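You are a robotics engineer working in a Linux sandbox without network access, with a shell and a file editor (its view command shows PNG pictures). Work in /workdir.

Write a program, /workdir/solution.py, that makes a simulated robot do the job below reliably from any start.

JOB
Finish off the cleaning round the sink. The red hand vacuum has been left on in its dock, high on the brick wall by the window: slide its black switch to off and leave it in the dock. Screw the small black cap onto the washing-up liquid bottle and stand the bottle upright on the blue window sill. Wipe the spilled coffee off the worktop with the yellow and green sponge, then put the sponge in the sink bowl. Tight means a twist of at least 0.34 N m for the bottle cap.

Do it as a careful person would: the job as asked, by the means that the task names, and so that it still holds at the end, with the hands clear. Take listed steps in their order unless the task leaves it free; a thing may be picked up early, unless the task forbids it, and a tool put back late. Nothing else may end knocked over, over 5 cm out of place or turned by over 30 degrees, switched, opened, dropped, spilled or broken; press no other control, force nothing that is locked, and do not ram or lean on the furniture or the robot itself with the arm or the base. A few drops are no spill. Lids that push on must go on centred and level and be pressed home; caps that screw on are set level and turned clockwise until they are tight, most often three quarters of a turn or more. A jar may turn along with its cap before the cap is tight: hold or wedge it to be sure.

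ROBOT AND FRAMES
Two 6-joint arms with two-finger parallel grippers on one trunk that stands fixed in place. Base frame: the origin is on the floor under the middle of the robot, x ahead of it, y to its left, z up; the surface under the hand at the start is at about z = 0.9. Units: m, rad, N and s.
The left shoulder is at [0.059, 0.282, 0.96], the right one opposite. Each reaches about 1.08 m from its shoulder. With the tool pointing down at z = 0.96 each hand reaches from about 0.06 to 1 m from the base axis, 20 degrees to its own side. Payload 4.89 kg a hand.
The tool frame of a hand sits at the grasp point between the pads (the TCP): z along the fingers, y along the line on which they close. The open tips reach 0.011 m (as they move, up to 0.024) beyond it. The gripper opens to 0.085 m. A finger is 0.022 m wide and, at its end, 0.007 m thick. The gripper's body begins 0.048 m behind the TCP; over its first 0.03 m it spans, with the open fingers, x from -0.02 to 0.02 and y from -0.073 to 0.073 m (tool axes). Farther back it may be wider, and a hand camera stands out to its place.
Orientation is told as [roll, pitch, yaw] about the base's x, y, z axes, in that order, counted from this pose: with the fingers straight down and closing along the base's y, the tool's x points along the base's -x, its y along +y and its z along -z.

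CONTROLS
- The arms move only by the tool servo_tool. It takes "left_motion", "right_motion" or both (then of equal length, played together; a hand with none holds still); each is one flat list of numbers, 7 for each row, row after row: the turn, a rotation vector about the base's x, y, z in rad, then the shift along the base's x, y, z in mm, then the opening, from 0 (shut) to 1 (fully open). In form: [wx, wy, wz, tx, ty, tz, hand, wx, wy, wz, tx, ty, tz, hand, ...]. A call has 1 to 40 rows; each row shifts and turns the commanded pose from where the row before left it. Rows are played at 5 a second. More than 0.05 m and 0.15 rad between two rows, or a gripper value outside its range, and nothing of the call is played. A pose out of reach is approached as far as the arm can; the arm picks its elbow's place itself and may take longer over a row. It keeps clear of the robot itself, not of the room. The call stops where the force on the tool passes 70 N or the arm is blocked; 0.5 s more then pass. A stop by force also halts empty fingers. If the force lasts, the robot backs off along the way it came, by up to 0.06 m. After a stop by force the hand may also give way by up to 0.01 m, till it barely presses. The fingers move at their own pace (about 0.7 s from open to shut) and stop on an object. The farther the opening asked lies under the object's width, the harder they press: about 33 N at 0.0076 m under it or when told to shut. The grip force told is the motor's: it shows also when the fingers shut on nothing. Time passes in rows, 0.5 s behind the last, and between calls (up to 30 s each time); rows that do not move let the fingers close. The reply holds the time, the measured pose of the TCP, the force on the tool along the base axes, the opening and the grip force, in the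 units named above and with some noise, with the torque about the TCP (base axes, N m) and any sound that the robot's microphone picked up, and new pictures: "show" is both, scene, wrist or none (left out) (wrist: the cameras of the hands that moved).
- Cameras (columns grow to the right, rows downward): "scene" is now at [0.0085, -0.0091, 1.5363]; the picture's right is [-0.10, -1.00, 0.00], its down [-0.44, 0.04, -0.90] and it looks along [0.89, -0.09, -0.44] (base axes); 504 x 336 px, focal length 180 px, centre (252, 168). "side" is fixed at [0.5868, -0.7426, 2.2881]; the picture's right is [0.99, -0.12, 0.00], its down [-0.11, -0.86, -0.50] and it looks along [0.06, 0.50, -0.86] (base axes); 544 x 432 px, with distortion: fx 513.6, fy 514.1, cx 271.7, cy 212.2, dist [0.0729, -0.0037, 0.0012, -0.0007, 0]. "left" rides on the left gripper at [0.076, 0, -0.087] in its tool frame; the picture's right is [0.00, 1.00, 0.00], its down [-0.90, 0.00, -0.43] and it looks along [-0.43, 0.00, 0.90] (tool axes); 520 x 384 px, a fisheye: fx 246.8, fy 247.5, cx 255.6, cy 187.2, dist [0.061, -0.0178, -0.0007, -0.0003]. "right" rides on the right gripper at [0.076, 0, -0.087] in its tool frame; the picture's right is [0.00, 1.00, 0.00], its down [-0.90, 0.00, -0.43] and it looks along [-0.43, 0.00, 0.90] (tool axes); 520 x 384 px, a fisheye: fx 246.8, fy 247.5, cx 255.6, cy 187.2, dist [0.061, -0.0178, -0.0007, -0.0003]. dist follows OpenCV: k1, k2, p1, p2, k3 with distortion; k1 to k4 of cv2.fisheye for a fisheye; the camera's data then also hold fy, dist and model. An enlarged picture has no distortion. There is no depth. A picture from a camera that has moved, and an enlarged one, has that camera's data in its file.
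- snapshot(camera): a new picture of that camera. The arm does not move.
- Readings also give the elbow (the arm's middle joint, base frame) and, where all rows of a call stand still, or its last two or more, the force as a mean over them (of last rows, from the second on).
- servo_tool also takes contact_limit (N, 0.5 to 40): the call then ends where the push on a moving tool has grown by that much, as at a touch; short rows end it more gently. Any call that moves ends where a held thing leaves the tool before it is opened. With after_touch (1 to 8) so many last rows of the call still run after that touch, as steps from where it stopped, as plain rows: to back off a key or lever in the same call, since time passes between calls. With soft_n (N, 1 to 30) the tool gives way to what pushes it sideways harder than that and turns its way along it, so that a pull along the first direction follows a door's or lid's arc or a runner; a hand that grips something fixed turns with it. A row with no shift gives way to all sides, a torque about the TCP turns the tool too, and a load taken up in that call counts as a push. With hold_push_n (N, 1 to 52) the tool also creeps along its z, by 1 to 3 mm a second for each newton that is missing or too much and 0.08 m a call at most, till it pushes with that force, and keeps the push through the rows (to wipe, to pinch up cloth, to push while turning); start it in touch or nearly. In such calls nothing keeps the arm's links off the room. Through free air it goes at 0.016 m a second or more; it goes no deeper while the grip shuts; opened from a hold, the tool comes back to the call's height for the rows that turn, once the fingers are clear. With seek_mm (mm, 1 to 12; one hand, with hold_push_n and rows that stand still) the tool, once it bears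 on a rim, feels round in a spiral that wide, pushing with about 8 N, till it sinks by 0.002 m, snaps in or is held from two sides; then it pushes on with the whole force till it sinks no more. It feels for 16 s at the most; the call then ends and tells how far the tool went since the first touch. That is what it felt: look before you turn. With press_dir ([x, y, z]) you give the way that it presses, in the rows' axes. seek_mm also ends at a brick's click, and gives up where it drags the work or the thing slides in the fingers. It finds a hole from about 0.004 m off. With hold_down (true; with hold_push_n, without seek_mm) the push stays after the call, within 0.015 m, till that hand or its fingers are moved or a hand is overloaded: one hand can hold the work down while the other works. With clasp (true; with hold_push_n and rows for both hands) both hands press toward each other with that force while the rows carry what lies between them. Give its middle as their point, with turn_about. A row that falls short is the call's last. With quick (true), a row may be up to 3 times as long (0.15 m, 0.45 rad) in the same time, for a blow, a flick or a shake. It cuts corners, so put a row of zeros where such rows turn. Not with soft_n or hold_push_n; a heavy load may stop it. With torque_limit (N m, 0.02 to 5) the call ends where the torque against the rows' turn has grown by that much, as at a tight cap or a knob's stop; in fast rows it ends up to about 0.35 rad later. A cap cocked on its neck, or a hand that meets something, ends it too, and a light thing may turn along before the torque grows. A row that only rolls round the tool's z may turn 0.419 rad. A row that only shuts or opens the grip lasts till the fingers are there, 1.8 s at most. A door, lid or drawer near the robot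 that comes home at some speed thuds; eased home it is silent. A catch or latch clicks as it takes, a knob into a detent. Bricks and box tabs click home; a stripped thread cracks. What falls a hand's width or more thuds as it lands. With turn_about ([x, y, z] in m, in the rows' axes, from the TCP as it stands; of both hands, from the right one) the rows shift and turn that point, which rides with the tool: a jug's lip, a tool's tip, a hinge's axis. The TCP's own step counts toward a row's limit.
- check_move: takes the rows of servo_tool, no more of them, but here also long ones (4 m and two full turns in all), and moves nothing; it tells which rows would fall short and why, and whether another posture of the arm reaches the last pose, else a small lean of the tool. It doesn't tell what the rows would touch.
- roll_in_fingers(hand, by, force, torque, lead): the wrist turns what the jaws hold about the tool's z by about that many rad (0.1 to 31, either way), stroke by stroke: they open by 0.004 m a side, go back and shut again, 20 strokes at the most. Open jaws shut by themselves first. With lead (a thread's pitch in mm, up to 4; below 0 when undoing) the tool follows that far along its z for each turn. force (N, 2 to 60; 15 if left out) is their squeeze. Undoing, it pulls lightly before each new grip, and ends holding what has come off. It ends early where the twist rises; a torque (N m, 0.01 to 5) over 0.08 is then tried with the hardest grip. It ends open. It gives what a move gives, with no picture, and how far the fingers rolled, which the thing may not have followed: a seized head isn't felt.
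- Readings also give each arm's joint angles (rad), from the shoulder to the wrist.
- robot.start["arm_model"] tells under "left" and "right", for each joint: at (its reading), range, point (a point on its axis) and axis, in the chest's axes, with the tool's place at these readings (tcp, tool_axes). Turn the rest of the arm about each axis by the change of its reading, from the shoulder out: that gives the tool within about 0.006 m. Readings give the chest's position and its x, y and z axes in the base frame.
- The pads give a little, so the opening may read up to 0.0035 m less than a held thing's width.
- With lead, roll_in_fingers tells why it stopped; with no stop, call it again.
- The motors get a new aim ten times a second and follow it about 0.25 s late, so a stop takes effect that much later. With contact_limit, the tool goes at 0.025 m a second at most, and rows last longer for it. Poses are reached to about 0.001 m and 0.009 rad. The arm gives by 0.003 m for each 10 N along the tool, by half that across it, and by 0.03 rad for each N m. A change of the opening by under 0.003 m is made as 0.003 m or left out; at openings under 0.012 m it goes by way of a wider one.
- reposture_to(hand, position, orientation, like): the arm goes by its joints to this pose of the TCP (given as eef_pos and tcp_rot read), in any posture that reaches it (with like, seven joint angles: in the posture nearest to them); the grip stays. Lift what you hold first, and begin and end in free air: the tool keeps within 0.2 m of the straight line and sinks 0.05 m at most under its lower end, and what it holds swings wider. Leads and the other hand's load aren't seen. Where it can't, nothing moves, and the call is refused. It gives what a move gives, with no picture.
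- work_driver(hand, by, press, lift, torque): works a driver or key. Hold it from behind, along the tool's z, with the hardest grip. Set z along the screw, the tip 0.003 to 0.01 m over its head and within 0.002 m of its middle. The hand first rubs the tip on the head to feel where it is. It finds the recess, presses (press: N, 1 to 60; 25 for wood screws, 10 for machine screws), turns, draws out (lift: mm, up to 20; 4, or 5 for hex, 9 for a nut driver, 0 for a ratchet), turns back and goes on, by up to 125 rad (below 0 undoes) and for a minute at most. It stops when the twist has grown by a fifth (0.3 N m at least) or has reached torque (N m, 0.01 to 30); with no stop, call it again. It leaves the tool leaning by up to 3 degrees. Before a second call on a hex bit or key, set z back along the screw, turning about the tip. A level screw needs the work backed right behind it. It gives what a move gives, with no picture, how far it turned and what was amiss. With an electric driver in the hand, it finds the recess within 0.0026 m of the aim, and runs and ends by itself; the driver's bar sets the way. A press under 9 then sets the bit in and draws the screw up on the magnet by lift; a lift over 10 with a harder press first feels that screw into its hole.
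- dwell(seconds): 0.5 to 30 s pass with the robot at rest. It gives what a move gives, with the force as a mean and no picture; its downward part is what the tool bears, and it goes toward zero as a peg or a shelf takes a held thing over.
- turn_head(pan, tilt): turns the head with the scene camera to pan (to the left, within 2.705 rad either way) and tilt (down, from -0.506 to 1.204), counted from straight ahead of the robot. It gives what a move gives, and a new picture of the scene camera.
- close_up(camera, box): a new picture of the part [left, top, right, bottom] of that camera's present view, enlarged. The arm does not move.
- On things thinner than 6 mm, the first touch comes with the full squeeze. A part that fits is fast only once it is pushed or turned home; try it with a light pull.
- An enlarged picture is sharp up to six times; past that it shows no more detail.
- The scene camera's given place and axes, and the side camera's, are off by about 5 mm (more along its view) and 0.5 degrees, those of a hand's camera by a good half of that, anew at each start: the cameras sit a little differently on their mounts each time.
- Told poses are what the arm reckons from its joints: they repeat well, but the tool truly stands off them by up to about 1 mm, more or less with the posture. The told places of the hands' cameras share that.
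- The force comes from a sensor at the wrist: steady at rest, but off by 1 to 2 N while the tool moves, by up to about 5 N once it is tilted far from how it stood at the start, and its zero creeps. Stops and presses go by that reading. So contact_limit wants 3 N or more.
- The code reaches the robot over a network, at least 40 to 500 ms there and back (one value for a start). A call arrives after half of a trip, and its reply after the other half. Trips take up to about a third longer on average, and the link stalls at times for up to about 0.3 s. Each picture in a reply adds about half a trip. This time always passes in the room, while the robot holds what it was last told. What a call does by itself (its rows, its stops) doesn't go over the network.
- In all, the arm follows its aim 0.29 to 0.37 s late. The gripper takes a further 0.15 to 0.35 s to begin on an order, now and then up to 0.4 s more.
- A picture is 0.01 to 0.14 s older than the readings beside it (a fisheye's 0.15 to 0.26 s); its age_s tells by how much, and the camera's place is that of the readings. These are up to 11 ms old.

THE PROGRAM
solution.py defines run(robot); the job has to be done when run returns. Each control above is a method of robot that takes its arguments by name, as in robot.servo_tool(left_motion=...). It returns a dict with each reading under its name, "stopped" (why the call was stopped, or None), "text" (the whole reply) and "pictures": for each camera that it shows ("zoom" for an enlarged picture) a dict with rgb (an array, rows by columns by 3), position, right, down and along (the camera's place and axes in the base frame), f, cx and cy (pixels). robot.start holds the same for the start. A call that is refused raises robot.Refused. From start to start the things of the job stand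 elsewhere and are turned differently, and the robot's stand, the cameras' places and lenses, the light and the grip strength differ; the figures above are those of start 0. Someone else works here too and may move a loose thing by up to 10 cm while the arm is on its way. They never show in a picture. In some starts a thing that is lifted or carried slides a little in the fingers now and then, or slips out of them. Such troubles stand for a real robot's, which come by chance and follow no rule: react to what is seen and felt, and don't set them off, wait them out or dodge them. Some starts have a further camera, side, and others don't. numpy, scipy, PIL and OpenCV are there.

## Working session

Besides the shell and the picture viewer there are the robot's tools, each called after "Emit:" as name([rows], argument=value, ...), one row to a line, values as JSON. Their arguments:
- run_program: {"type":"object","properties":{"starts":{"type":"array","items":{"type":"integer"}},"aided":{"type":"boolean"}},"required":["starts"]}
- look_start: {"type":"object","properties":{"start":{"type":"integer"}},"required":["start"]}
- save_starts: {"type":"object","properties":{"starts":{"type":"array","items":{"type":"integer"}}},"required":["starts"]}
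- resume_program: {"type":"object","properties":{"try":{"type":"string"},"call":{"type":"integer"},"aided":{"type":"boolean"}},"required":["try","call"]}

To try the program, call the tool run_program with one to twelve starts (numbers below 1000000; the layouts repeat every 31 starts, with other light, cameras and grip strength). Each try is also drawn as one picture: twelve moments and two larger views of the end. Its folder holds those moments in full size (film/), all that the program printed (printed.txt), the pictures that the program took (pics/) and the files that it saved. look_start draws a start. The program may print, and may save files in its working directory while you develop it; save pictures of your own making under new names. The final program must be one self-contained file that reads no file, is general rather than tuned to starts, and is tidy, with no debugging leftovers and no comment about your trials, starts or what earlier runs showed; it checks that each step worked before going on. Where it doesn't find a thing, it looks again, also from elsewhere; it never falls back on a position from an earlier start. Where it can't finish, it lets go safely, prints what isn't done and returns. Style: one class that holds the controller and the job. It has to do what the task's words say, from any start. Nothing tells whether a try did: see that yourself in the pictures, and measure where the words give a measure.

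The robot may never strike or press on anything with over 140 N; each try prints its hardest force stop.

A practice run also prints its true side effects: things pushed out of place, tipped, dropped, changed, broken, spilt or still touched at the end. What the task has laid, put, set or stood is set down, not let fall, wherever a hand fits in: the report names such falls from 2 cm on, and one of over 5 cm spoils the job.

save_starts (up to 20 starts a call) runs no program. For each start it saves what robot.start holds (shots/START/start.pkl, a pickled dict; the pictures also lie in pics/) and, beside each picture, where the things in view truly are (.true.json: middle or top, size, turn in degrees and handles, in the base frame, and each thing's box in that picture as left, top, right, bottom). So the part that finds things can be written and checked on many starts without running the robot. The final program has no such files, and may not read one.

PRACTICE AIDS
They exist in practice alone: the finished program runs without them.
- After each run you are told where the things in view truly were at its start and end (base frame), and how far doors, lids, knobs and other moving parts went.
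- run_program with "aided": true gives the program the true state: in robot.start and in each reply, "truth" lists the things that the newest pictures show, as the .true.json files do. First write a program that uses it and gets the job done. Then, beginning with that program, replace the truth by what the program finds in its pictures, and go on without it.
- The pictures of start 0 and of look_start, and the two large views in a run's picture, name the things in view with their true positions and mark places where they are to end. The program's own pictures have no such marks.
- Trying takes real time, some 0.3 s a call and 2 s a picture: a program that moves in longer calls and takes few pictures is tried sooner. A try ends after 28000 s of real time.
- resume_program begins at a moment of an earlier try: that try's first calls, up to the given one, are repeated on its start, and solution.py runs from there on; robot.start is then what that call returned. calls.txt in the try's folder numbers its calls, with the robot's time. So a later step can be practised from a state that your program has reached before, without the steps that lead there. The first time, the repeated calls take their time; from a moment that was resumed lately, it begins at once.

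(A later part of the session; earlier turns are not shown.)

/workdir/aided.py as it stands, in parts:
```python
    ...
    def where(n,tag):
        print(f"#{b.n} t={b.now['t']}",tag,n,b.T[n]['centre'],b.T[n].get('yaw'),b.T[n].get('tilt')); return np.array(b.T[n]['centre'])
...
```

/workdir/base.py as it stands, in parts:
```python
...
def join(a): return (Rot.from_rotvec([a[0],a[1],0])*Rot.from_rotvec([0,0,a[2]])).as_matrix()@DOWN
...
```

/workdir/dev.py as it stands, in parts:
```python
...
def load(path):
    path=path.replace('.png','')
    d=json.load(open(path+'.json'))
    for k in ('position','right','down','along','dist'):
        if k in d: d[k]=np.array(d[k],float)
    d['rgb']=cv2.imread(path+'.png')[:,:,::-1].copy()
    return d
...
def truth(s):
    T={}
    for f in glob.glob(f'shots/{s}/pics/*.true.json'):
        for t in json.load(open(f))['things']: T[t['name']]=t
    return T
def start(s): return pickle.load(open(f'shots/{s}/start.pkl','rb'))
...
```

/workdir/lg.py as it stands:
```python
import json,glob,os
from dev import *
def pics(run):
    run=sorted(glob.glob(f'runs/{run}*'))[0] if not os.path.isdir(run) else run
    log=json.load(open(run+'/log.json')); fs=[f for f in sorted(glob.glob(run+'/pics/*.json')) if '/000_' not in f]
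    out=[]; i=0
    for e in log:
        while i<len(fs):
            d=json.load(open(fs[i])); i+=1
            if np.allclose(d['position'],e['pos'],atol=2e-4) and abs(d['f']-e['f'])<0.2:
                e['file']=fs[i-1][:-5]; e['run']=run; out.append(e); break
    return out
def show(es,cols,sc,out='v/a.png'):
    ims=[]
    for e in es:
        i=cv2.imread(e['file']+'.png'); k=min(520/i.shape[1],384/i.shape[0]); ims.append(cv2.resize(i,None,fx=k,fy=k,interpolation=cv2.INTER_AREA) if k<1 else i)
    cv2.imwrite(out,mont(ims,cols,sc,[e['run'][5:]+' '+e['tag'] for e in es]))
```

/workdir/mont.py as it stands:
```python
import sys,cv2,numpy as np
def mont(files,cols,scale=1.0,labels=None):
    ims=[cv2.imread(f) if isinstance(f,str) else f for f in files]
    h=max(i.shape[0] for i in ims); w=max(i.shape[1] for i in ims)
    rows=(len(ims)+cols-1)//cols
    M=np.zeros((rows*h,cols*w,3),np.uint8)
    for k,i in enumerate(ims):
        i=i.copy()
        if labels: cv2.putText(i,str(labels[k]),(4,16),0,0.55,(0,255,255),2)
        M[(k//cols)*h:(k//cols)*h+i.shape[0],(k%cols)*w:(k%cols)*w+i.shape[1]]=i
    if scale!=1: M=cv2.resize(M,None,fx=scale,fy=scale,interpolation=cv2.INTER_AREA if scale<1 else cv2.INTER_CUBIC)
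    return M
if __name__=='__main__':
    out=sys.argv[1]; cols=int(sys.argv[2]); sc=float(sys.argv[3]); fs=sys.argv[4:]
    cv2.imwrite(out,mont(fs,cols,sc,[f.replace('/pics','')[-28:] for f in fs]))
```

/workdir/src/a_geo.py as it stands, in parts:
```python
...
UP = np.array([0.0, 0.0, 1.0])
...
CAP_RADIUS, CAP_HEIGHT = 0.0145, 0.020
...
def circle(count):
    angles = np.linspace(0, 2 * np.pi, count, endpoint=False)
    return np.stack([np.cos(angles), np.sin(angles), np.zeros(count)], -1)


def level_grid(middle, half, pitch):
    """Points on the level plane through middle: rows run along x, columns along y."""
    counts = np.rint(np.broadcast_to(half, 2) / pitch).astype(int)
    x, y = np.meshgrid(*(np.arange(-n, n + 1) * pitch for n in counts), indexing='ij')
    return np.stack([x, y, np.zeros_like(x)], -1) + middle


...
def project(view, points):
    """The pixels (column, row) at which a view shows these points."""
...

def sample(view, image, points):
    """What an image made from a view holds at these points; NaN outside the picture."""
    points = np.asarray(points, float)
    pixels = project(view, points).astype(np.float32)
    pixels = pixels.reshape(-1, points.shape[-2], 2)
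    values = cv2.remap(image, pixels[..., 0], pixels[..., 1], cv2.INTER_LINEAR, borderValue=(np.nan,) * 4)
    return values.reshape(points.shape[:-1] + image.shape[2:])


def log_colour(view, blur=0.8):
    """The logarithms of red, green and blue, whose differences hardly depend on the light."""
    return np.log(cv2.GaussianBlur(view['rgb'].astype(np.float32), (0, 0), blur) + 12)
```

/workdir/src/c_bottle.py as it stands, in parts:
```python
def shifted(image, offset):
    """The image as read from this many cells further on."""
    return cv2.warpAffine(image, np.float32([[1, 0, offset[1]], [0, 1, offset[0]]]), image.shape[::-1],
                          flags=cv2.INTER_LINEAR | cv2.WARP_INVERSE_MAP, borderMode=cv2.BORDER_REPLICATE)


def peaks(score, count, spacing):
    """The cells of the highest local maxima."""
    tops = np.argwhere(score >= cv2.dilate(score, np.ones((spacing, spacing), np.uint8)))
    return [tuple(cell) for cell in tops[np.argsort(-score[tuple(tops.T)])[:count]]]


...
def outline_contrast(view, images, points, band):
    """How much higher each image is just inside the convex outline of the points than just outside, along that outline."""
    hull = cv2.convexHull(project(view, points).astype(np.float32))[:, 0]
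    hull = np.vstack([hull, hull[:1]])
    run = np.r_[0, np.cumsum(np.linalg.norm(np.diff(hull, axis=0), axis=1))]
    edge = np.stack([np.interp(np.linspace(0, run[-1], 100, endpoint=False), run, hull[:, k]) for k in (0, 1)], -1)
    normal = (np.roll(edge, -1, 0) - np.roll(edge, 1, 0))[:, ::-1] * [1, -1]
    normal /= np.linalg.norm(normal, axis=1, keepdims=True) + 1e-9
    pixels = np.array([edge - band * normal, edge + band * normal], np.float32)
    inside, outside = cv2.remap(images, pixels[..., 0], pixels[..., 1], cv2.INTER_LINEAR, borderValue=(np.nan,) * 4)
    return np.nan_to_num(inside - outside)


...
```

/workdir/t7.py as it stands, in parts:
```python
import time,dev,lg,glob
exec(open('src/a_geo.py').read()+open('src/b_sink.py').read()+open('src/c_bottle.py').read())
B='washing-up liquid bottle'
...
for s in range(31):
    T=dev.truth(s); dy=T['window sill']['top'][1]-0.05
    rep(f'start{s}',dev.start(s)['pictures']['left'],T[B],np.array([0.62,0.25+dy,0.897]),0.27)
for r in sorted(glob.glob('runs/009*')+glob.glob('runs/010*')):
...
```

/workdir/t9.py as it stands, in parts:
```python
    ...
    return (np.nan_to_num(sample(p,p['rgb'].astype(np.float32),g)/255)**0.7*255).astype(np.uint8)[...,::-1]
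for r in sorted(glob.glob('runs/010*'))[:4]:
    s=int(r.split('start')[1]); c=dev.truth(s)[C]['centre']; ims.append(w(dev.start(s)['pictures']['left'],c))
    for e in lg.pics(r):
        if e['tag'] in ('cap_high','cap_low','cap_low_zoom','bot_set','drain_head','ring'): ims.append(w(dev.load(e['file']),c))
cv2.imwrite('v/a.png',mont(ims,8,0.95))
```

View /workdir/v/a.png

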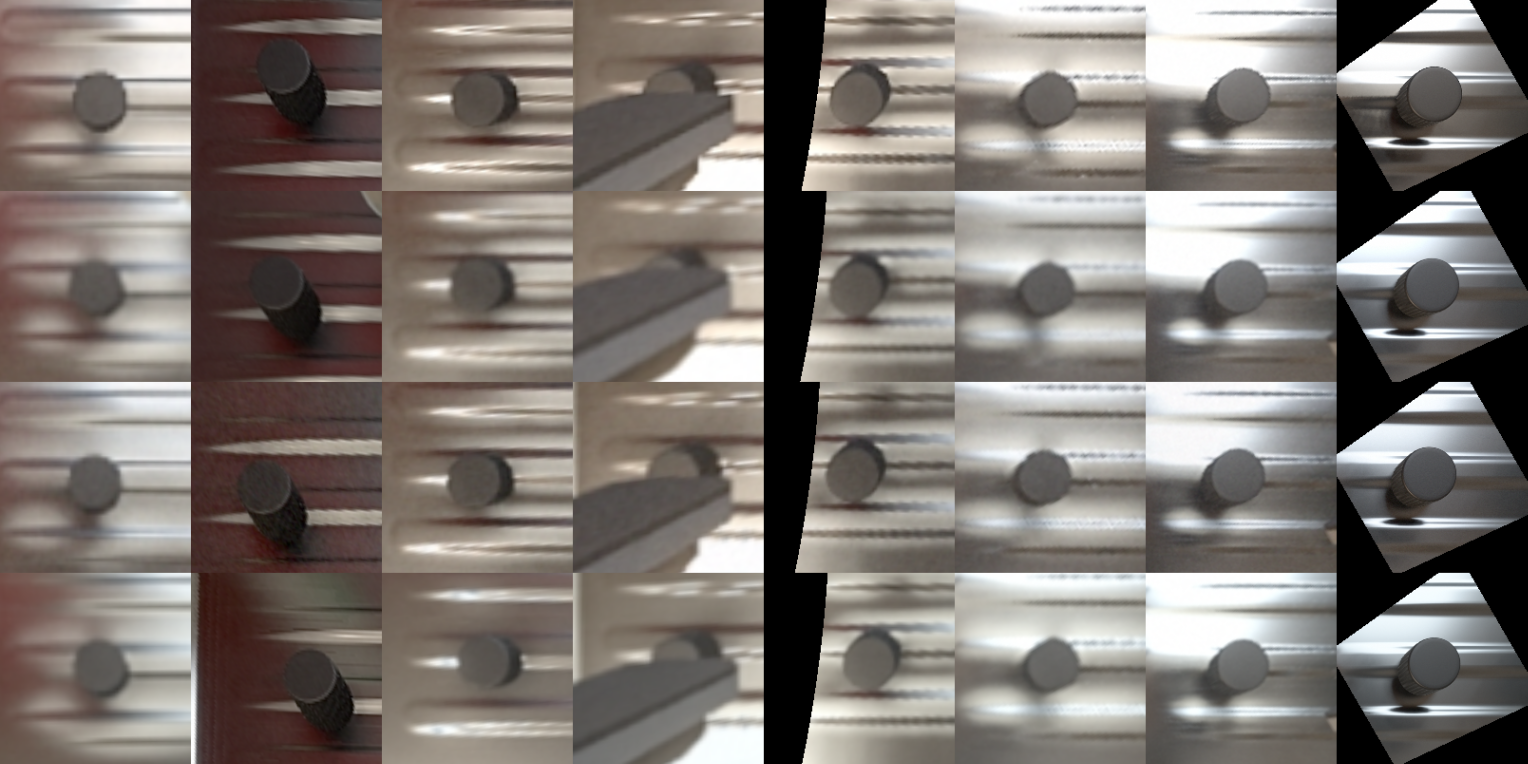

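```bash
cd /workdir && python3 - <<'E'
g=open('src/a_geo.py').read()
a=g.index("def sample"); b=g.index("def log_colour")
g=g[:a]+'''def read(view, image, pixels):
    """What an image made from a view holds at these pixels; NaN outside it and where the robot is in the way."""
    flat = pixels.reshape(-1, pixels.shape[-2], 2).astype(np.float32)
    values = cv2.remap(image, flat, None, cv2.INTER_LINEAR, borderMode=cv2.BORDER_REPLICATE)
    values[cv2.remap(view['clear'], flat, None, cv2.INTER_NEAREST) == 0] = np.nan
    return values.reshape(pixels.shape[:-1] + image.shape[2:])


def sample(view, image, points):
    return read(view, image, project(view, points))


'''+g[b:]
open('src/a_geo.py','w').write(g)
s=open('src/c_bottle.py').read()
s=s.replace('''    pixels = np.array([edge - band * normal, edge + band * normal], np.float32)
    inside, outside = cv2.remap(images, pixels[..., 0], pixels[..., 1], cv2.INTER_LINEAR, borderValue=(np.nan,) * 4)
''','''    inside, outside = read(view, images, np.array([edge - band * normal, edge + band * normal]))
''')
open('src/c_bottle.py','w').write(s)
E
cat > src/d_cap.py <<'E'


def find_cap(view, foot, half):
    """The black cap standing within half of foot, as its foot and score; None if it isn't seen."""
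    pitch = 0.001
    grid = level_grid(foot, half + 0.02, pitch)
    toward = view['position'] - grid
    per_pixel = np.linalg.norm(view['position'] - foot) / view['f']
    light = log_colour(view, max(0.6, 0.0006 / per_pixel)).mean(-1)
    low, top = sample(view, light, grid), sample(view, light, grid + CAP_HEIGHT * UP)
    slopes = [np.gradient(plane, axis=(0, 1)) for plane in (low, top)]
    slopes = [[np.nan_to_num(part / (np.hypot(*slope) + 0.015)) for part in slope] for slope in slopes]
    ways = circle(32)
    outward = []
    for way in ways:
        bottom, rim = (shifted((way[0] * x + way[1] * y).astype(np.float32), way * CAP_RADIUS / pitch) for x, y in slopes)
        outward.append(np.where(toward @ way > 0, np.maximum(bottom, rim), rim) ** 3)
    edge = cv2.GaussianBlur(np.mean(outward, 0), (0, 0), 0.8)
    disc = cv2.getStructuringElement(cv2.MORPH_ELLIPSE, (2 * int((0.85 * CAP_RADIUS - per_pixel) / pitch) + 1,) * 2)
    weights = disc.astype(np.float32) / disc.sum()
    face = np.nan_to_num(top - np.percentile(light, 70), nan=1.0)
    mean = cv2.filter2D(face, -1, weights)
    spread = np.sqrt(np.maximum(cv2.filter2D(face ** 2, -1, weights) - mean ** 2, 0))
    score = edge - spread - 0.5 * np.maximum(mean + 0.4, 0)
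    return [(grid[c], score[c], edge[c], spread[c], mean[c]) for c in peaks(score.astype(np.float32), 3, 41)]
E
cat > tv.py <<'E'
import time,dev,lg,glob
from mont import mont
exec(''.join(open(f).read() for f in sorted(glob.glob('src/[a-h]_*.py'))))
def prep(p,hand=True):
    p=dict(p); h,w=p['rgb'].shape[:2]; v,u=np.mgrid[:h,:w]; c=np.ones((h,w),np.uint8)
    if hand: c[(v-p['cy'])/p['f']>0.07]=0
    if p.get('model')=='fisheye': c[np.hypot(u-p['cx'],v-p['cy'])>1.05*p['f']]=0
    p['clear']=c; return p
def ld(e): return prep(dev.load(e['file']),e['cam']!='scene')
def sp(s,c): return prep(dev.start(s)['pictures'][c],c!='scene')
B='washing-up liquid bottle'; C='bottle cap'
E
cat > t8.py <<'E'
from tv import *
def rep(name,p,t,mid,half):
    t0=time.process_time(); f=find_cap(p,mid,half); t0=time.process_time()-t0
    e=(f[0][0]-t['centre'])[:2]*1000
    print(name,e.round(0),'s %.2f e %.2f sp %.2f d %.2f'%f[0][1:],'| s %.2f e %.2f sp %.2f d %.2f'%f[1][1:],'BAD' if np.abs(e).max()>12 else '')
for s in range(0,31,3):
    T=dev.truth(s); dy=T['window sill']['top'][1]-0.05
    rep(f'start{s}',sp(s,'left'),T[C],np.array([0.6,0.25+dy,0.897]),0.25)
for r in sorted(glob.glob('runs/010*')):
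    for e in lg.pics(r):
        if e['tag'] in ('cap_high','cap_low','cap_low_zoom','bot_set','drain_head'):
            t=e['truth'][C]; c=np.array(t['centre']); c[2]=0.897
            rep(r[9:]+' '+e['tag'],ld(e),t,c+[0.01,-0.01,0],0.15)
E
python3 t8.py
```

```text
start0 [-5.  2.] s 0.49 e 0.52 sp 0.03 d -0.77 | s 0.36 e 0.46 sp 0.10 d -0.99 
start3 [-2. -2.] s 0.60 e 0.64 sp 0.03 d -0.65 | s 0.30 e 0.48 sp 0.18 d -1.12 
start6 [-4.  1.] s 0.54 e 0.57 sp 0.03 d -0.71 | s 0.28 e 0.30 sp 0.02 d -0.71 
start9 [-2.  3.] s 0.44 e 0.48 sp 0.04 d -0.69 | s 0.32 e 0.43 sp 0.10 d -1.02 
start12 [-1. -5.] s 0.48 e 0.51 sp 0.03 d -0.74 | s 0.30 e 0.31 sp 0.02 d -0.65 
start15 [ 4. -6.] s 0.55 e 0.59 sp 0.04 d -0.70 | s 0.34 e 0.40 sp 0.05 d -0.81 
start18 [2. 3.] s 0.51 e 0.54 sp 0.03 d -0.72 | s 0.38 e 0.49 sp 0.12 d -0.97 
start21 [-1. -1.] s 0.55 e 0.58 sp 0.03 d -0.76 | s 0.30 e 0.35 sp 0.05 d -0.79 
start24 [-1.  4.] s 0.47 e 0.49 sp 0.03 d -0.74 | s 0.34 e 0.47 sp 0.12 d -1.02 
start27 [-6. -1.] s 0.45 e 0.50 sp 0.05 d -0.74 | s 0.31 e 0.34 sp 0.03 d -0.76 
start30 [-6. -2.] s 0.51 e 0.55 sp 0.05 d -0.81 | s 0.31 e 0.35 sp 0.03 d -0.79 
start3 drain_head [19.  3.] s 0.29 e 0.33 sp 0.04 d -1.33 | s 0.29 e 0.36 sp 0.07 d -0.95 BAD
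start3 bot_set [-3.  0.] s 0.42 e 0.46 sp 0.03 d -0.75 | s 0.20 e 0.24 sp 0.04 d -0.84 
start3 cap_high [-2.  0.] s 0.59 e 0.63 sp 0.04 d -0.56 | s 0.31 e 0.35 sp 0.04 d -0.64 
start3 cap_low [-1.  0.] s 0.32 e 0.40 sp 0.08 d -0.46 | s 0.21 e 0.23 sp 0.02 d -0.96 
start3 cap_low_zoom [-1.  0.] s 0.27 e 0.38 sp 0.11 d -0.90 | s -0.29 e 0.13 sp 0.42 d -1.04 
start5 drain_head [5. 7.] s 0.36 e 0.37 sp 0.02 d -1.21 | s 0.35 e 0.39 sp 0.05 d -1.03 
start5 bot_set [2. 1.] s 0.39 e 0.42 sp 0.03 d -0.78 | s 0.23 e 0.33 sp 0.09 d -0.46 
start5 cap_high [-2.  2.] s 0.58 e 0.61 sp 0.03 d -0.60 | s 0.30 e 0.34 sp 0.04 d -0.68 
start5 cap_low [-1.  1.] s 0.34 e 0.42 sp 0.07 d -0.54 | s 0.22 e 0.30 sp 0.08 d -0.78 
start5 cap_low_zoom [-1.  1.] s 0.28 e 0.38 sp 0.10 d -0.83 | s -0.20 e 0.12 sp 0.32 d -0.76 
start6 drain_head [-2. 13.] s 0.30 e 0.34 sp 0.04 d -1.30 | s 0.26 e 0.30 sp 0.04 d -1.05 BAD
start6 bot_set [-3.  2.] s 0.41 e 0.44 sp 0.03 d -0.73 | s 0.28 e 0.37 sp 0.09 d -0.48 
start6 cap_high [0. 3.] s 0.60 e 0.65 sp 0.04 d -0.62 | s 0.30 e 0.34 sp 0.04 d -0.70 
start6 cap_low [0. 2.] s 0.41 e 0.49 sp 0.08 d -0.53 | s 0.20 e 0.25 sp 0.04 d -0.83 
start6 cap_low_zoom [1. 2.] s 0.34 e 0.42 sp 0.08 d -0.76 | s -0.14 e 0.13 sp 0.28 d -0.71 
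start7 drain_head [ -5. -11.] s 0.33 e 0.36 sp 0.03 d -1.13 | s 0.32 e 0.36 sp 0.04 d -0.98 
start7 bot_set [ 5. -6.] s 0.29 e 0.33 sp 0.03 d -0.60 | s 0.23 e 0.32 sp 0.07 d -0.36 
start7 cap_high [ 1. -1.] s 0.56 e 0.59 sp 0.03 d -0.63 | s 0.30 e 0.33 sp 0.03 d -0.70 
start7 cap_low [0. 1.] s 0.39 e 0.49 sp 0.10 d -0.58 | s 0.23 e 0.26 sp 0.03 d -0.81 
start7 cap_low_zoom [1. 0.] s 0.33 e 0.45 sp 0.12 d -0.80 | s 0.00 e 0.27 sp 0.27 d -0.66 
start8 drain_head [ 7. 11.] s 0.33 e 0.35 sp 0.03 d -1.13 | s 0.26 e 0.30 sp 0.04 d -0.93 
start8 bot_set [ 1. -2.] s 0.42 e 0.45 sp 0.03 d -0.77 | s 0.26 e 0.38 sp 0.09 d -0.34 
start8 cap_high [-2.  1.] s 0.57 e 0.60 sp 0.03 d -0.55 | s 0.30 e 0.34 sp 0.04 d -0.63 
start8 cap_low [-2.  2.] s 0.40 e 0.48 sp 0.08 d -0.50 | s 0.27 e 0.34 sp 0.06 d -0.75 
start8 cap_low_zoom [-1.  1.] s 0.34 e 0.45 sp 0.11 d -0.86 | s -0.20 e 0.12 sp 0.31 d -0.79 
start9 drain_head [153.  19.] s 0.30 e 0.34 sp 0.04 d -1.01 | s 0.25 e 0.33 sp 0.08 d -0.96 BAD
start9 bot_set [-1.  4.] s 0.38 e 0.41 sp 0.04 d -0.80 | s 0.23 e 0.26 sp 0.03 d -0.80 
start9 cap_high [1. 2.] s 0.56 e 0.60 sp 0.04 d -0.53 | s 0.32 e 0.35 sp 0.03 d -0.67 
start9 cap_low [0. 2.] s 0.35 e 0.43 sp 0.08 d -0.44 | s 0.27 e 0.32 sp 0.05 d -0.75 
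start9 cap_low_zoom [0. 2.] s 0.28 e 0.41 sp 0.13 d -0.80 | s -0.17 e 0.10 sp 0.27 d -0.74 
```

```bash
cd /workdir && python3 - <<'E'
s=open('src/d_cap.py').read()
s=s.replace("    edge = cv2.GaussianBlur(np.mean(outward, 0), (0, 0), 0.8)\n",
"""    sectors = np.reshape(outward, (8, 4) + top.shape).mean(1)
    sectors = [cv2.GaussianBlur(sector, (0, 0), 0.8) for sector in sectors]
    edge = np.sort(sectors, 0)[1:6].mean(0)
""").replace("+ 0.015))","+ 0.008))")
open('src/d_cap.py','w').write(s)
E
python3 t8.py | grep -v drain_head
```

```text
start0 [-5.  2.] s 0.60 e 0.64 sp 0.03 d -0.77 | s 0.43 e 0.54 sp 0.10 d -0.99 
start3 [-2. -2.] s 0.70 e 0.73 sp 0.03 d -0.65 | s 0.39 e 0.57 sp 0.18 d -1.14 
start6 [-4.  1.] s 0.63 e 0.66 sp 0.03 d -0.71 | s 0.33 e 0.48 sp 0.15 d -1.31 
start9 [-3.  3.] s 0.55 e 0.59 sp 0.04 d -0.70 | s 0.39 e 0.50 sp 0.10 d -1.01 
start12 [-1. -5.] s 0.58 e 0.61 sp 0.03 d -0.74 | s 0.35 e 0.41 sp 0.06 d -0.82 
start15 [ 4. -6.] s 0.65 e 0.68 sp 0.04 d -0.70 | s 0.42 e 0.47 sp 0.05 d -0.81 
start18 [2. 3.] s 0.58 e 0.61 sp 0.03 d -0.72 | s 0.47 e 0.59 sp 0.12 d -0.97 
start21 [ 0. -1.] s 0.64 e 0.67 sp 0.03 d -0.75 | s 0.38 e 0.43 sp 0.05 d -0.79 
start24 [-1.  3.] s 0.54 e 0.56 sp 0.03 d -0.73 | s 0.42 e 0.54 sp 0.12 d -1.02 
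start27 [-6. -1.] s 0.58 e 0.63 sp 0.05 d -0.74 | s 0.41 e 0.56 sp 0.15 d -1.18 
start30 [-6. -2.] s 0.58 e 0.62 sp 0.05 d -0.81 | s 0.37 e 0.40 sp 0.04 d -0.79 
start3 bot_set [-3.  0.] s 0.53 e 0.57 sp 0.03 d -0.75 | s 0.24 e 0.37 sp 0.13 d -0.43 
start3 cap_high [-2.  0.] s 0.66 e 0.70 sp 0.04 d -0.56 | s 0.27 e 0.31 sp 0.04 d -0.64 
start3 cap_low [-1. -1.] s 0.33 e 0.42 sp 0.08 d -0.47 | s 0.25 e 0.28 sp 0.02 d -0.96 
start3 cap_low_zoom [-1.  0.] s 0.28 e 0.39 sp 0.11 d -0.90 | s -0.34 e 0.08 sp 0.42 d -1.04 
start5 bot_set [2. 1.] s 0.46 e 0.49 sp 0.03 d -0.78 | s 0.28 e 0.38 sp 0.09 d -0.46 
start5 cap_high [-2.  2.] s 0.67 e 0.70 sp 0.03 d -0.60 | s 0.28 e 0.32 sp 0.04 d -0.68 
start5 cap_low [-2.  2.] s 0.39 e 0.47 sp 0.08 d -0.55 | s 0.25 e 0.27 sp 0.02 d -0.94 
start5 cap_low_zoom [-1.  2.] s 0.29 e 0.42 sp 0.13 d -0.84 | s -0.27 e 0.05 sp 0.32 d -0.76 
start6 bot_set [-3.  2.] s 0.49 e 0.53 sp 0.03 d -0.73 | s 0.31 e 0.40 sp 0.09 d -0.48 
start6 cap_high [0. 3.] s 0.67 e 0.72 sp 0.04 d -0.62 | s 0.28 e 0.32 sp 0.04 d -0.71 
start6 cap_low [0. 2.] s 0.44 e 0.52 sp 0.08 d -0.53 | s 0.22 e 0.27 sp 0.05 d -0.96 
start6 cap_low_zoom [0. 2.] s 0.38 e 0.48 sp 0.10 d -0.78 | s -0.22 e 0.05 sp 0.28 d -0.70 
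start7 bot_set [ 5. -7.] s 0.41 e 0.47 sp 0.05 d -0.61 | s 0.23 e 0.31 sp 0.07 d -0.36 
start7 cap_high [ 1. -1.] s 0.64 e 0.67 sp 0.03 d -0.63 | s 0.27 e 0.30 sp 0.03 d -0.70 
start7 cap_low [0. 1.] s 0.46 e 0.55 sp 0.10 d -0.58 | s 0.24 e 0.30 sp 0.06 d -0.77 
start7 cap_low_zoom [1. 1.] s 0.39 e 0.54 sp 0.14 d -0.81 | s -0.13 e 0.03 sp 0.17 d -0.78 
start8 bot_set [ 1. -1.] s 0.48 e 0.51 sp 0.03 d -0.78 | s 0.32 e 0.45 sp 0.09 d -0.34 
start8 cap_high [-2.  1.] s 0.64 e 0.67 sp 0.03 d -0.55 | s 0.26 e 0.30 sp 0.04 d -0.63 
start8 cap_low [-2.  2.] s 0.43 e 0.52 sp 0.08 d -0.50 | s 0.30 e 0.35 sp 0.06 d -0.76 
start8 cap_low_zoom [-1.  2.] s 0.35 e 0.49 sp 0.14 d -0.87 | s -0.27 e 0.04 sp 0.31 d -0.79 
start9 bot_set [1. 1.] s 0.44 e 0.47 sp 0.03 d -0.80 | s 0.23 e 0.36 sp 0.12 d -0.43 
start9 cap_high [1. 2.] s 0.65 e 0.68 sp 0.04 d -0.53 | s 0.31 e 0.35 sp 0.04 d -0.66 
start9 cap_low [-1.  3.] s 0.36 e 0.46 sp 0.10 d -0.46 | s 0.28 e 0.34 sp 0.06 d -0.74 
start9 cap_low_zoom [0. 3.] s 0.30 e 0.46 sp 0.16 d -0.82 | s -0.22 e 0.05 sp 0.27 d -0.74 
```

```bash
cd /workdir && cat > t6.py <<'E'
from lg import *
runs=sorted(glob.glob('runs/010*'))
es=[]
for r in [runs[0],runs[2],runs[3],runs[5]]:
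    P=pics(r)
    for t in ('right_head','sp_high','sp_low','sp_check'): es+=[e for e in P if e['tag']==t][:1]
show(es,4,0.75)
E
python3 t6.py
```

```text
(no output)
```

View /workdir/v/a.png

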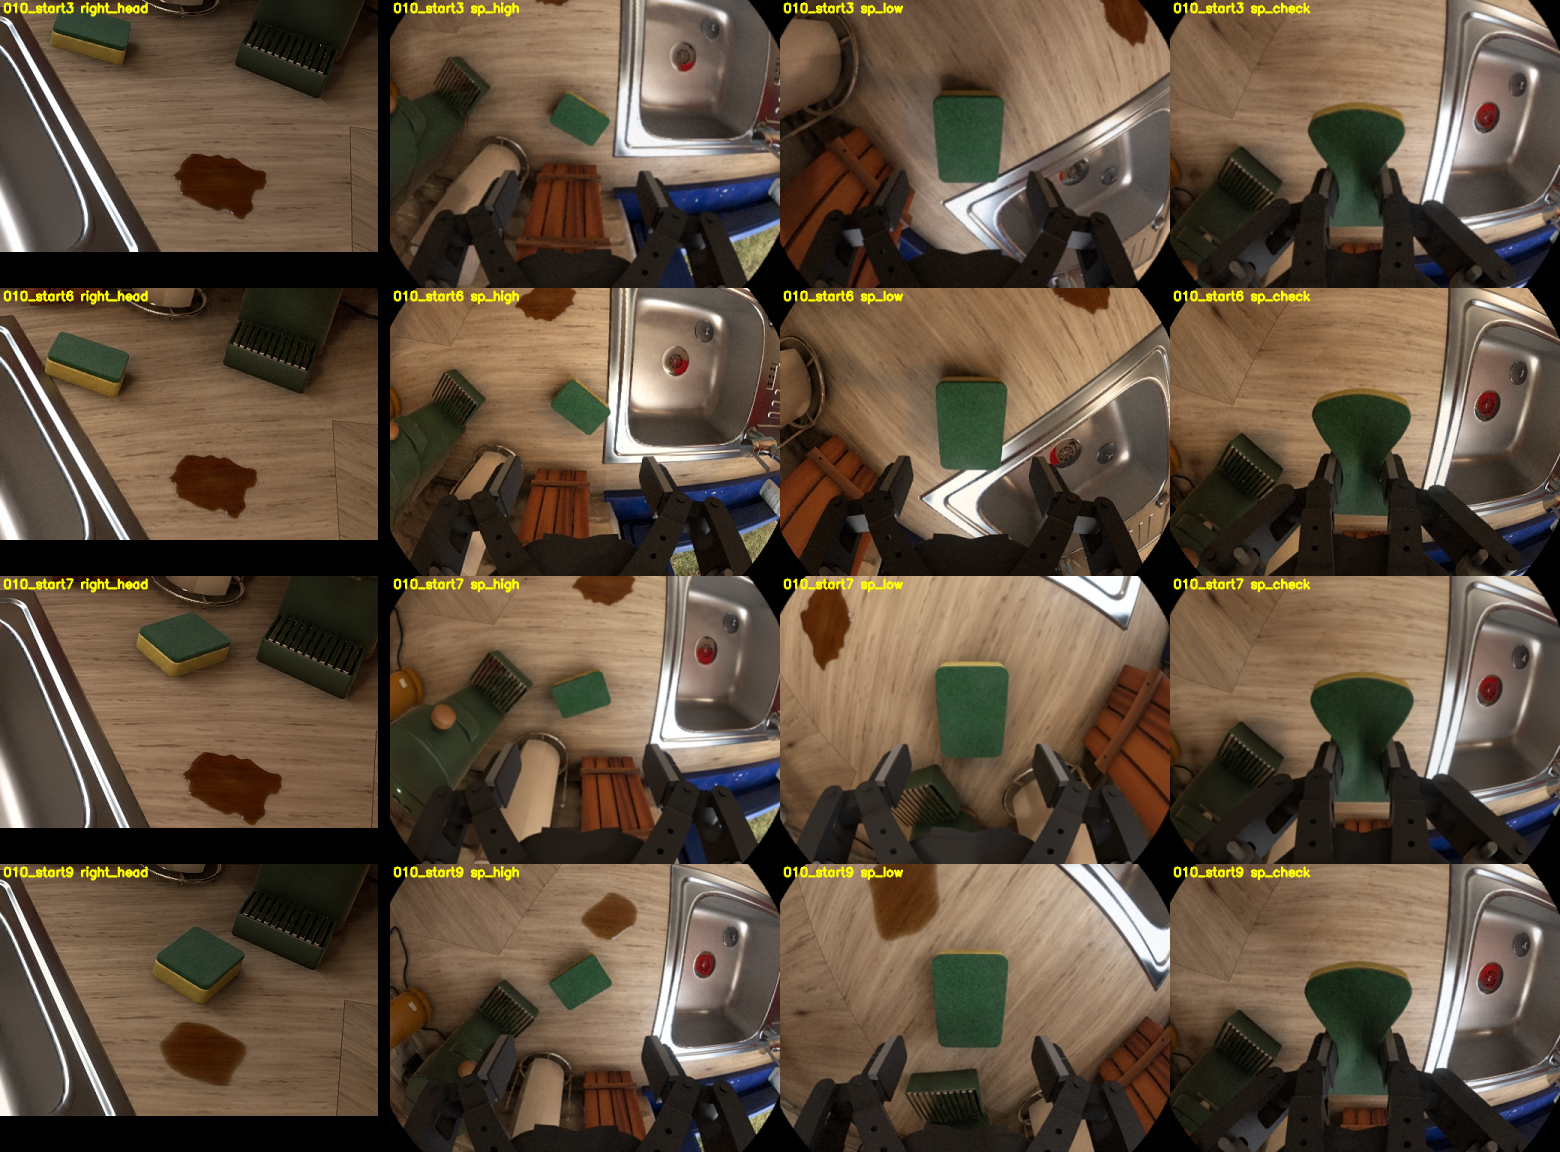

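```bash
cd /workdir && cat > t9.py <<'E'
from tv import *
ims=[]
for s in (0,4,9,20):
    T=dev.truth(s); dy=T['window sill']['top'][1]-0.05
    for c in ('right','scene'):
        p=sp(s,c); l=log_colour(p)
        g=level_grid(np.array([0.62,-0.52+dy,0.9]),(0.3,0.25),0.003)[::-1,::-1]
        w=np.nan_to_num(sample(p,l,g))
        ims.append((np.nan_to_num(sample(p,p['rgb'].astype(np.float32),g))).astype(np.uint8)[...,::-1])
        for f in (w[...,1]-w[...,0]+0.2, w[...,0]-w[...,2]-0.45, w[...,0]-w[...,1]-0.2):
            ims.append(cv2.applyColorMap(np.clip(60+f*220,0,255).astype(np.uint8),cv2.COLORMAP_TURBO))
cv2.imwrite('v/a.png',mont(ims,8,1.15))
for s in range(0,31,2):
    T=dev.truth(s); dy=T['window sill']['top'][1]-0.05; o=[]
    for c in ('right','scene'):
        p=sp(s,c); l=log_colour(p)
        f=lambda P,h=0.012:np.nanmedian(sample(p,l,level_grid(np.array(P),h,0.002)).reshape(-1,3),0)
        wood=f([0.42,-0.58+dy,0.9],0.03)
        for P in ([*T['sponge']['centre'][:2],0.932],[0.517,-0.452+dy,0.9],[0.76,-0.72+dy,1.0]):
            v=f(P)-wood; o.append('%5.2f %5.2f %5.2f |'%(v[0]-v[1],v[1]-v[2],v.mean()))
        o.append('w %.2f %.2f ||'%(wood[0]-wood[1],wood[1]-wood[2]))
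    print(s,*o)
E
python3 t9.py 2>/dev/null
```

```text
0   nan   nan   nan |  0.37  0.71 -0.90 |   nan   nan   nan | w 0.21 0.29 || -0.50  0.01 -0.35 |  0.42  0.61 -0.91 | -0.18  0.04 -0.86 | w 0.27 0.30 ||
2 -0.61  0.07 -0.42 |  0.37  0.75 -0.93 |   nan   nan   nan | w 0.25 0.28 || -0.47 -0.00 -0.33 |  0.43  0.62 -0.96 | -0.22  0.13 -0.99 | w 0.24 0.29 ||
4 -0.57  0.05 -0.55 |  0.36  0.71 -0.90 |   nan   nan   nan | w 0.19 0.28 || -0.47  0.00 -0.37 |  0.43  0.71 -0.95 | -0.23  0.10 -0.96 | w 0.18 0.27 ||
6   nan   nan   nan |  0.39  0.73 -0.95 |   nan   nan   nan | w 0.26 0.33 || -0.47 -0.02 -0.28 |  0.44  0.62 -0.97 | -0.20  0.18 -1.05 | w 0.25 0.30 ||
8   nan   nan   nan |  0.36  0.72 -0.91 |   nan   nan   nan | w 0.24 0.27 || -0.49 -0.01 -0.33 |  0.43  0.60 -0.95 | -0.17  0.08 -0.84 | w 0.24 0.28 ||
10   nan   nan   nan |  0.37  0.68 -0.89 |   nan   nan   nan | w 0.22 0.27 || -0.49 -0.02 -0.24 |  0.45  0.65 -0.94 | -0.18  0.10 -0.86 | w 0.21 0.27 ||
12 -0.63  0.06 -0.45 |  0.36  0.69 -0.91 |   nan   nan   nan | w 0.18 0.25 || -0.50 -0.01 -0.30 |  0.46  0.59 -0.98 | -0.20  0.07 -1.01 | w 0.22 0.26 ||
14   nan   nan   nan |  0.36  0.71 -0.91 |   nan   nan   nan | w 0.20 0.24 || -0.44 -0.01 -0.39 |  0.41  0.60 -0.90 | -0.20  0.03 -1.02 | w 0.19 0.26 ||
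16   nan   nan   nan |  0.36  0.70 -0.89 |   nan   nan   nan | w 0.21 0.25 || -0.49  0.02 -0.35 |  0.40  0.59 -0.88 | -0.14  0.07 -0.83 | w 0.22 0.26 ||
18 -0.60  0.07 -0.54 |  0.39  0.70 -0.92 |   nan   nan   nan | w 0.21 0.26 || -0.47 -0.01 -0.39 |  0.41  0.59 -0.90 | -0.22  0.10 -1.12 | w 0.21 0.27 ||
20 -0.59  0.08 -0.55 |  0.36  0.70 -0.87 |   nan   nan   nan | w 0.21 0.24 || -0.48  0.01 -0.43 |  0.41  0.62 -0.87 | -0.18  0.07 -0.83 | w 0.23 0.27 ||
22   nan   nan   nan |  0.36  0.71 -0.90 |   nan   nan   nan | w 0.20 0.25 || -0.47 -0.00 -0.32 |  0.39  0.65 -0.92 | -0.21  0.13 -1.05 | w 0.21 0.25 ||
24   nan   nan   nan |  0.36  0.72 -0.90 |   nan   nan   nan | w 0.25 0.29 || -0.50 -0.03 -0.28 |  0.45  0.61 -0.92 | -0.18  0.10 -1.06 | w 0.22 0.29 ||
26   nan   nan   nan |  0.37  0.67 -0.91 |   nan   nan   nan | w 0.18 0.24 || -0.50 -0.02 -0.30 |  0.44  0.66 -0.99 | -0.18  0.06 -0.96 | w 0.17 0.21 ||
28 -0.59  0.06 -0.41 |  0.38  0.72 -0.94 |   nan   nan   nan | w 0.20 0.25 || -0.49 -0.01 -0.29 |  0.45  0.65 -0.97 | -0.12  0.05 -0.78 | w 0.27 0.29 ||
30 -0.62  0.08 -0.52 |  0.36  0.69 -0.91 |   nan   nan   nan | w 0.27 0.29 || -0.50 -0.00 -0.37 |  0.46  0.60 -0.97 | -0.18  0.04 -0.79 | w 0.25 0.28 ||
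```

View /workdir/v/a.png

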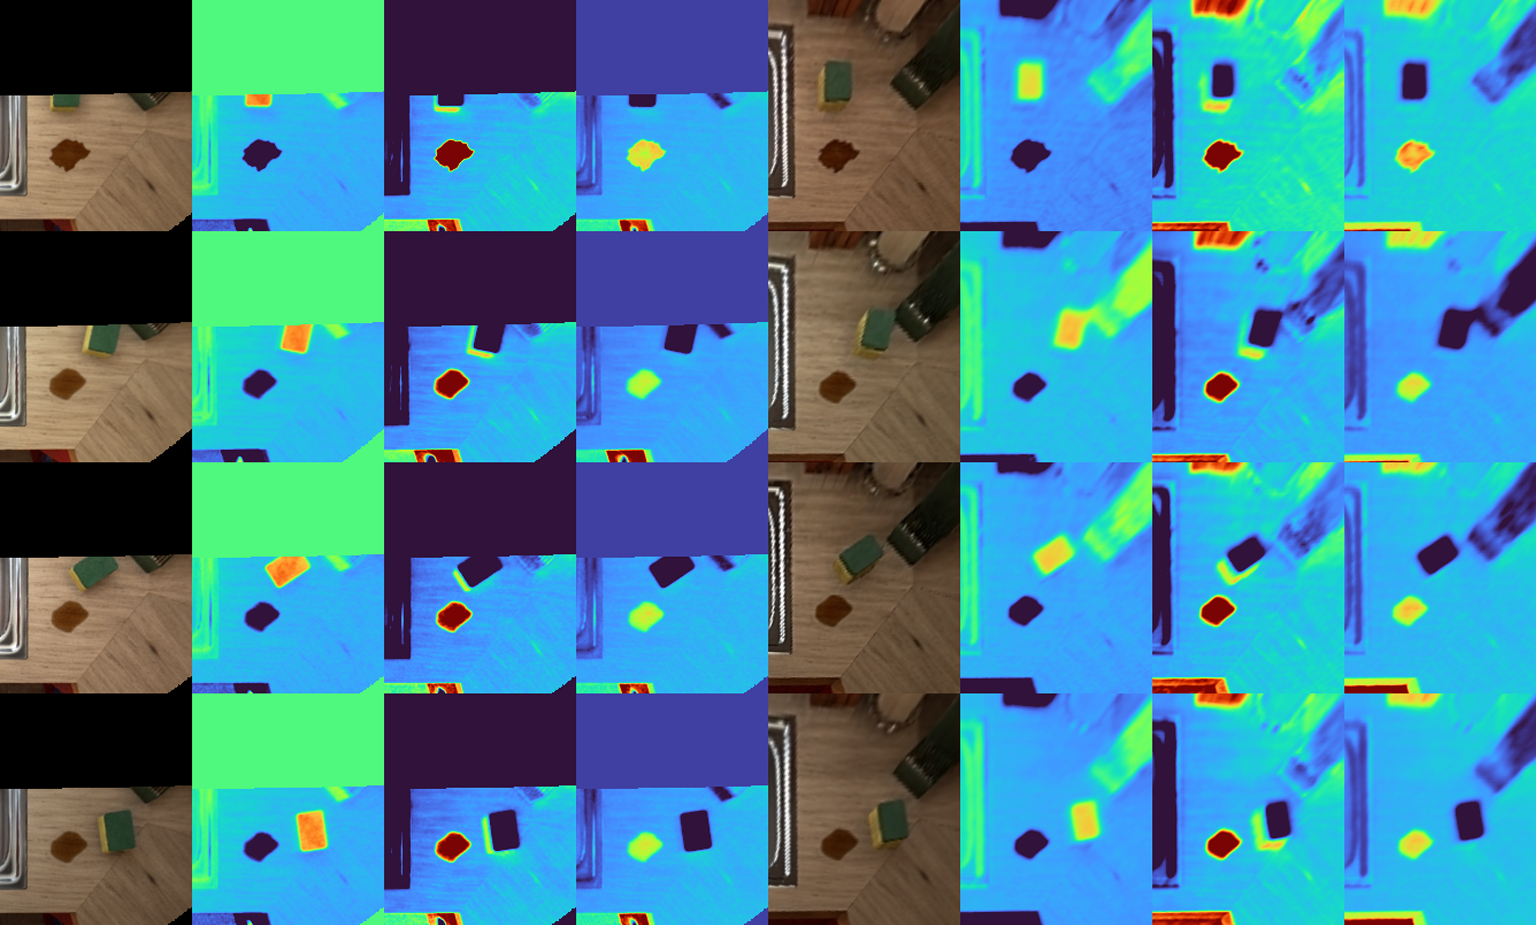

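```bash
cd /workdir && cat > t6.py <<'E'
from lg import *
runs=sorted(glob.glob('runs/010*'))
es=[]
for r in [runs[0],runs[2],runs[3]]:
    P=pics(r)
    for t in ('sw_head','sw1','sw2','sw4'): es+=[e for e in P if e['tag']==t][:1]
show(es,4,0.75)
E
python3 t6.py
```

```text
(no output)
```

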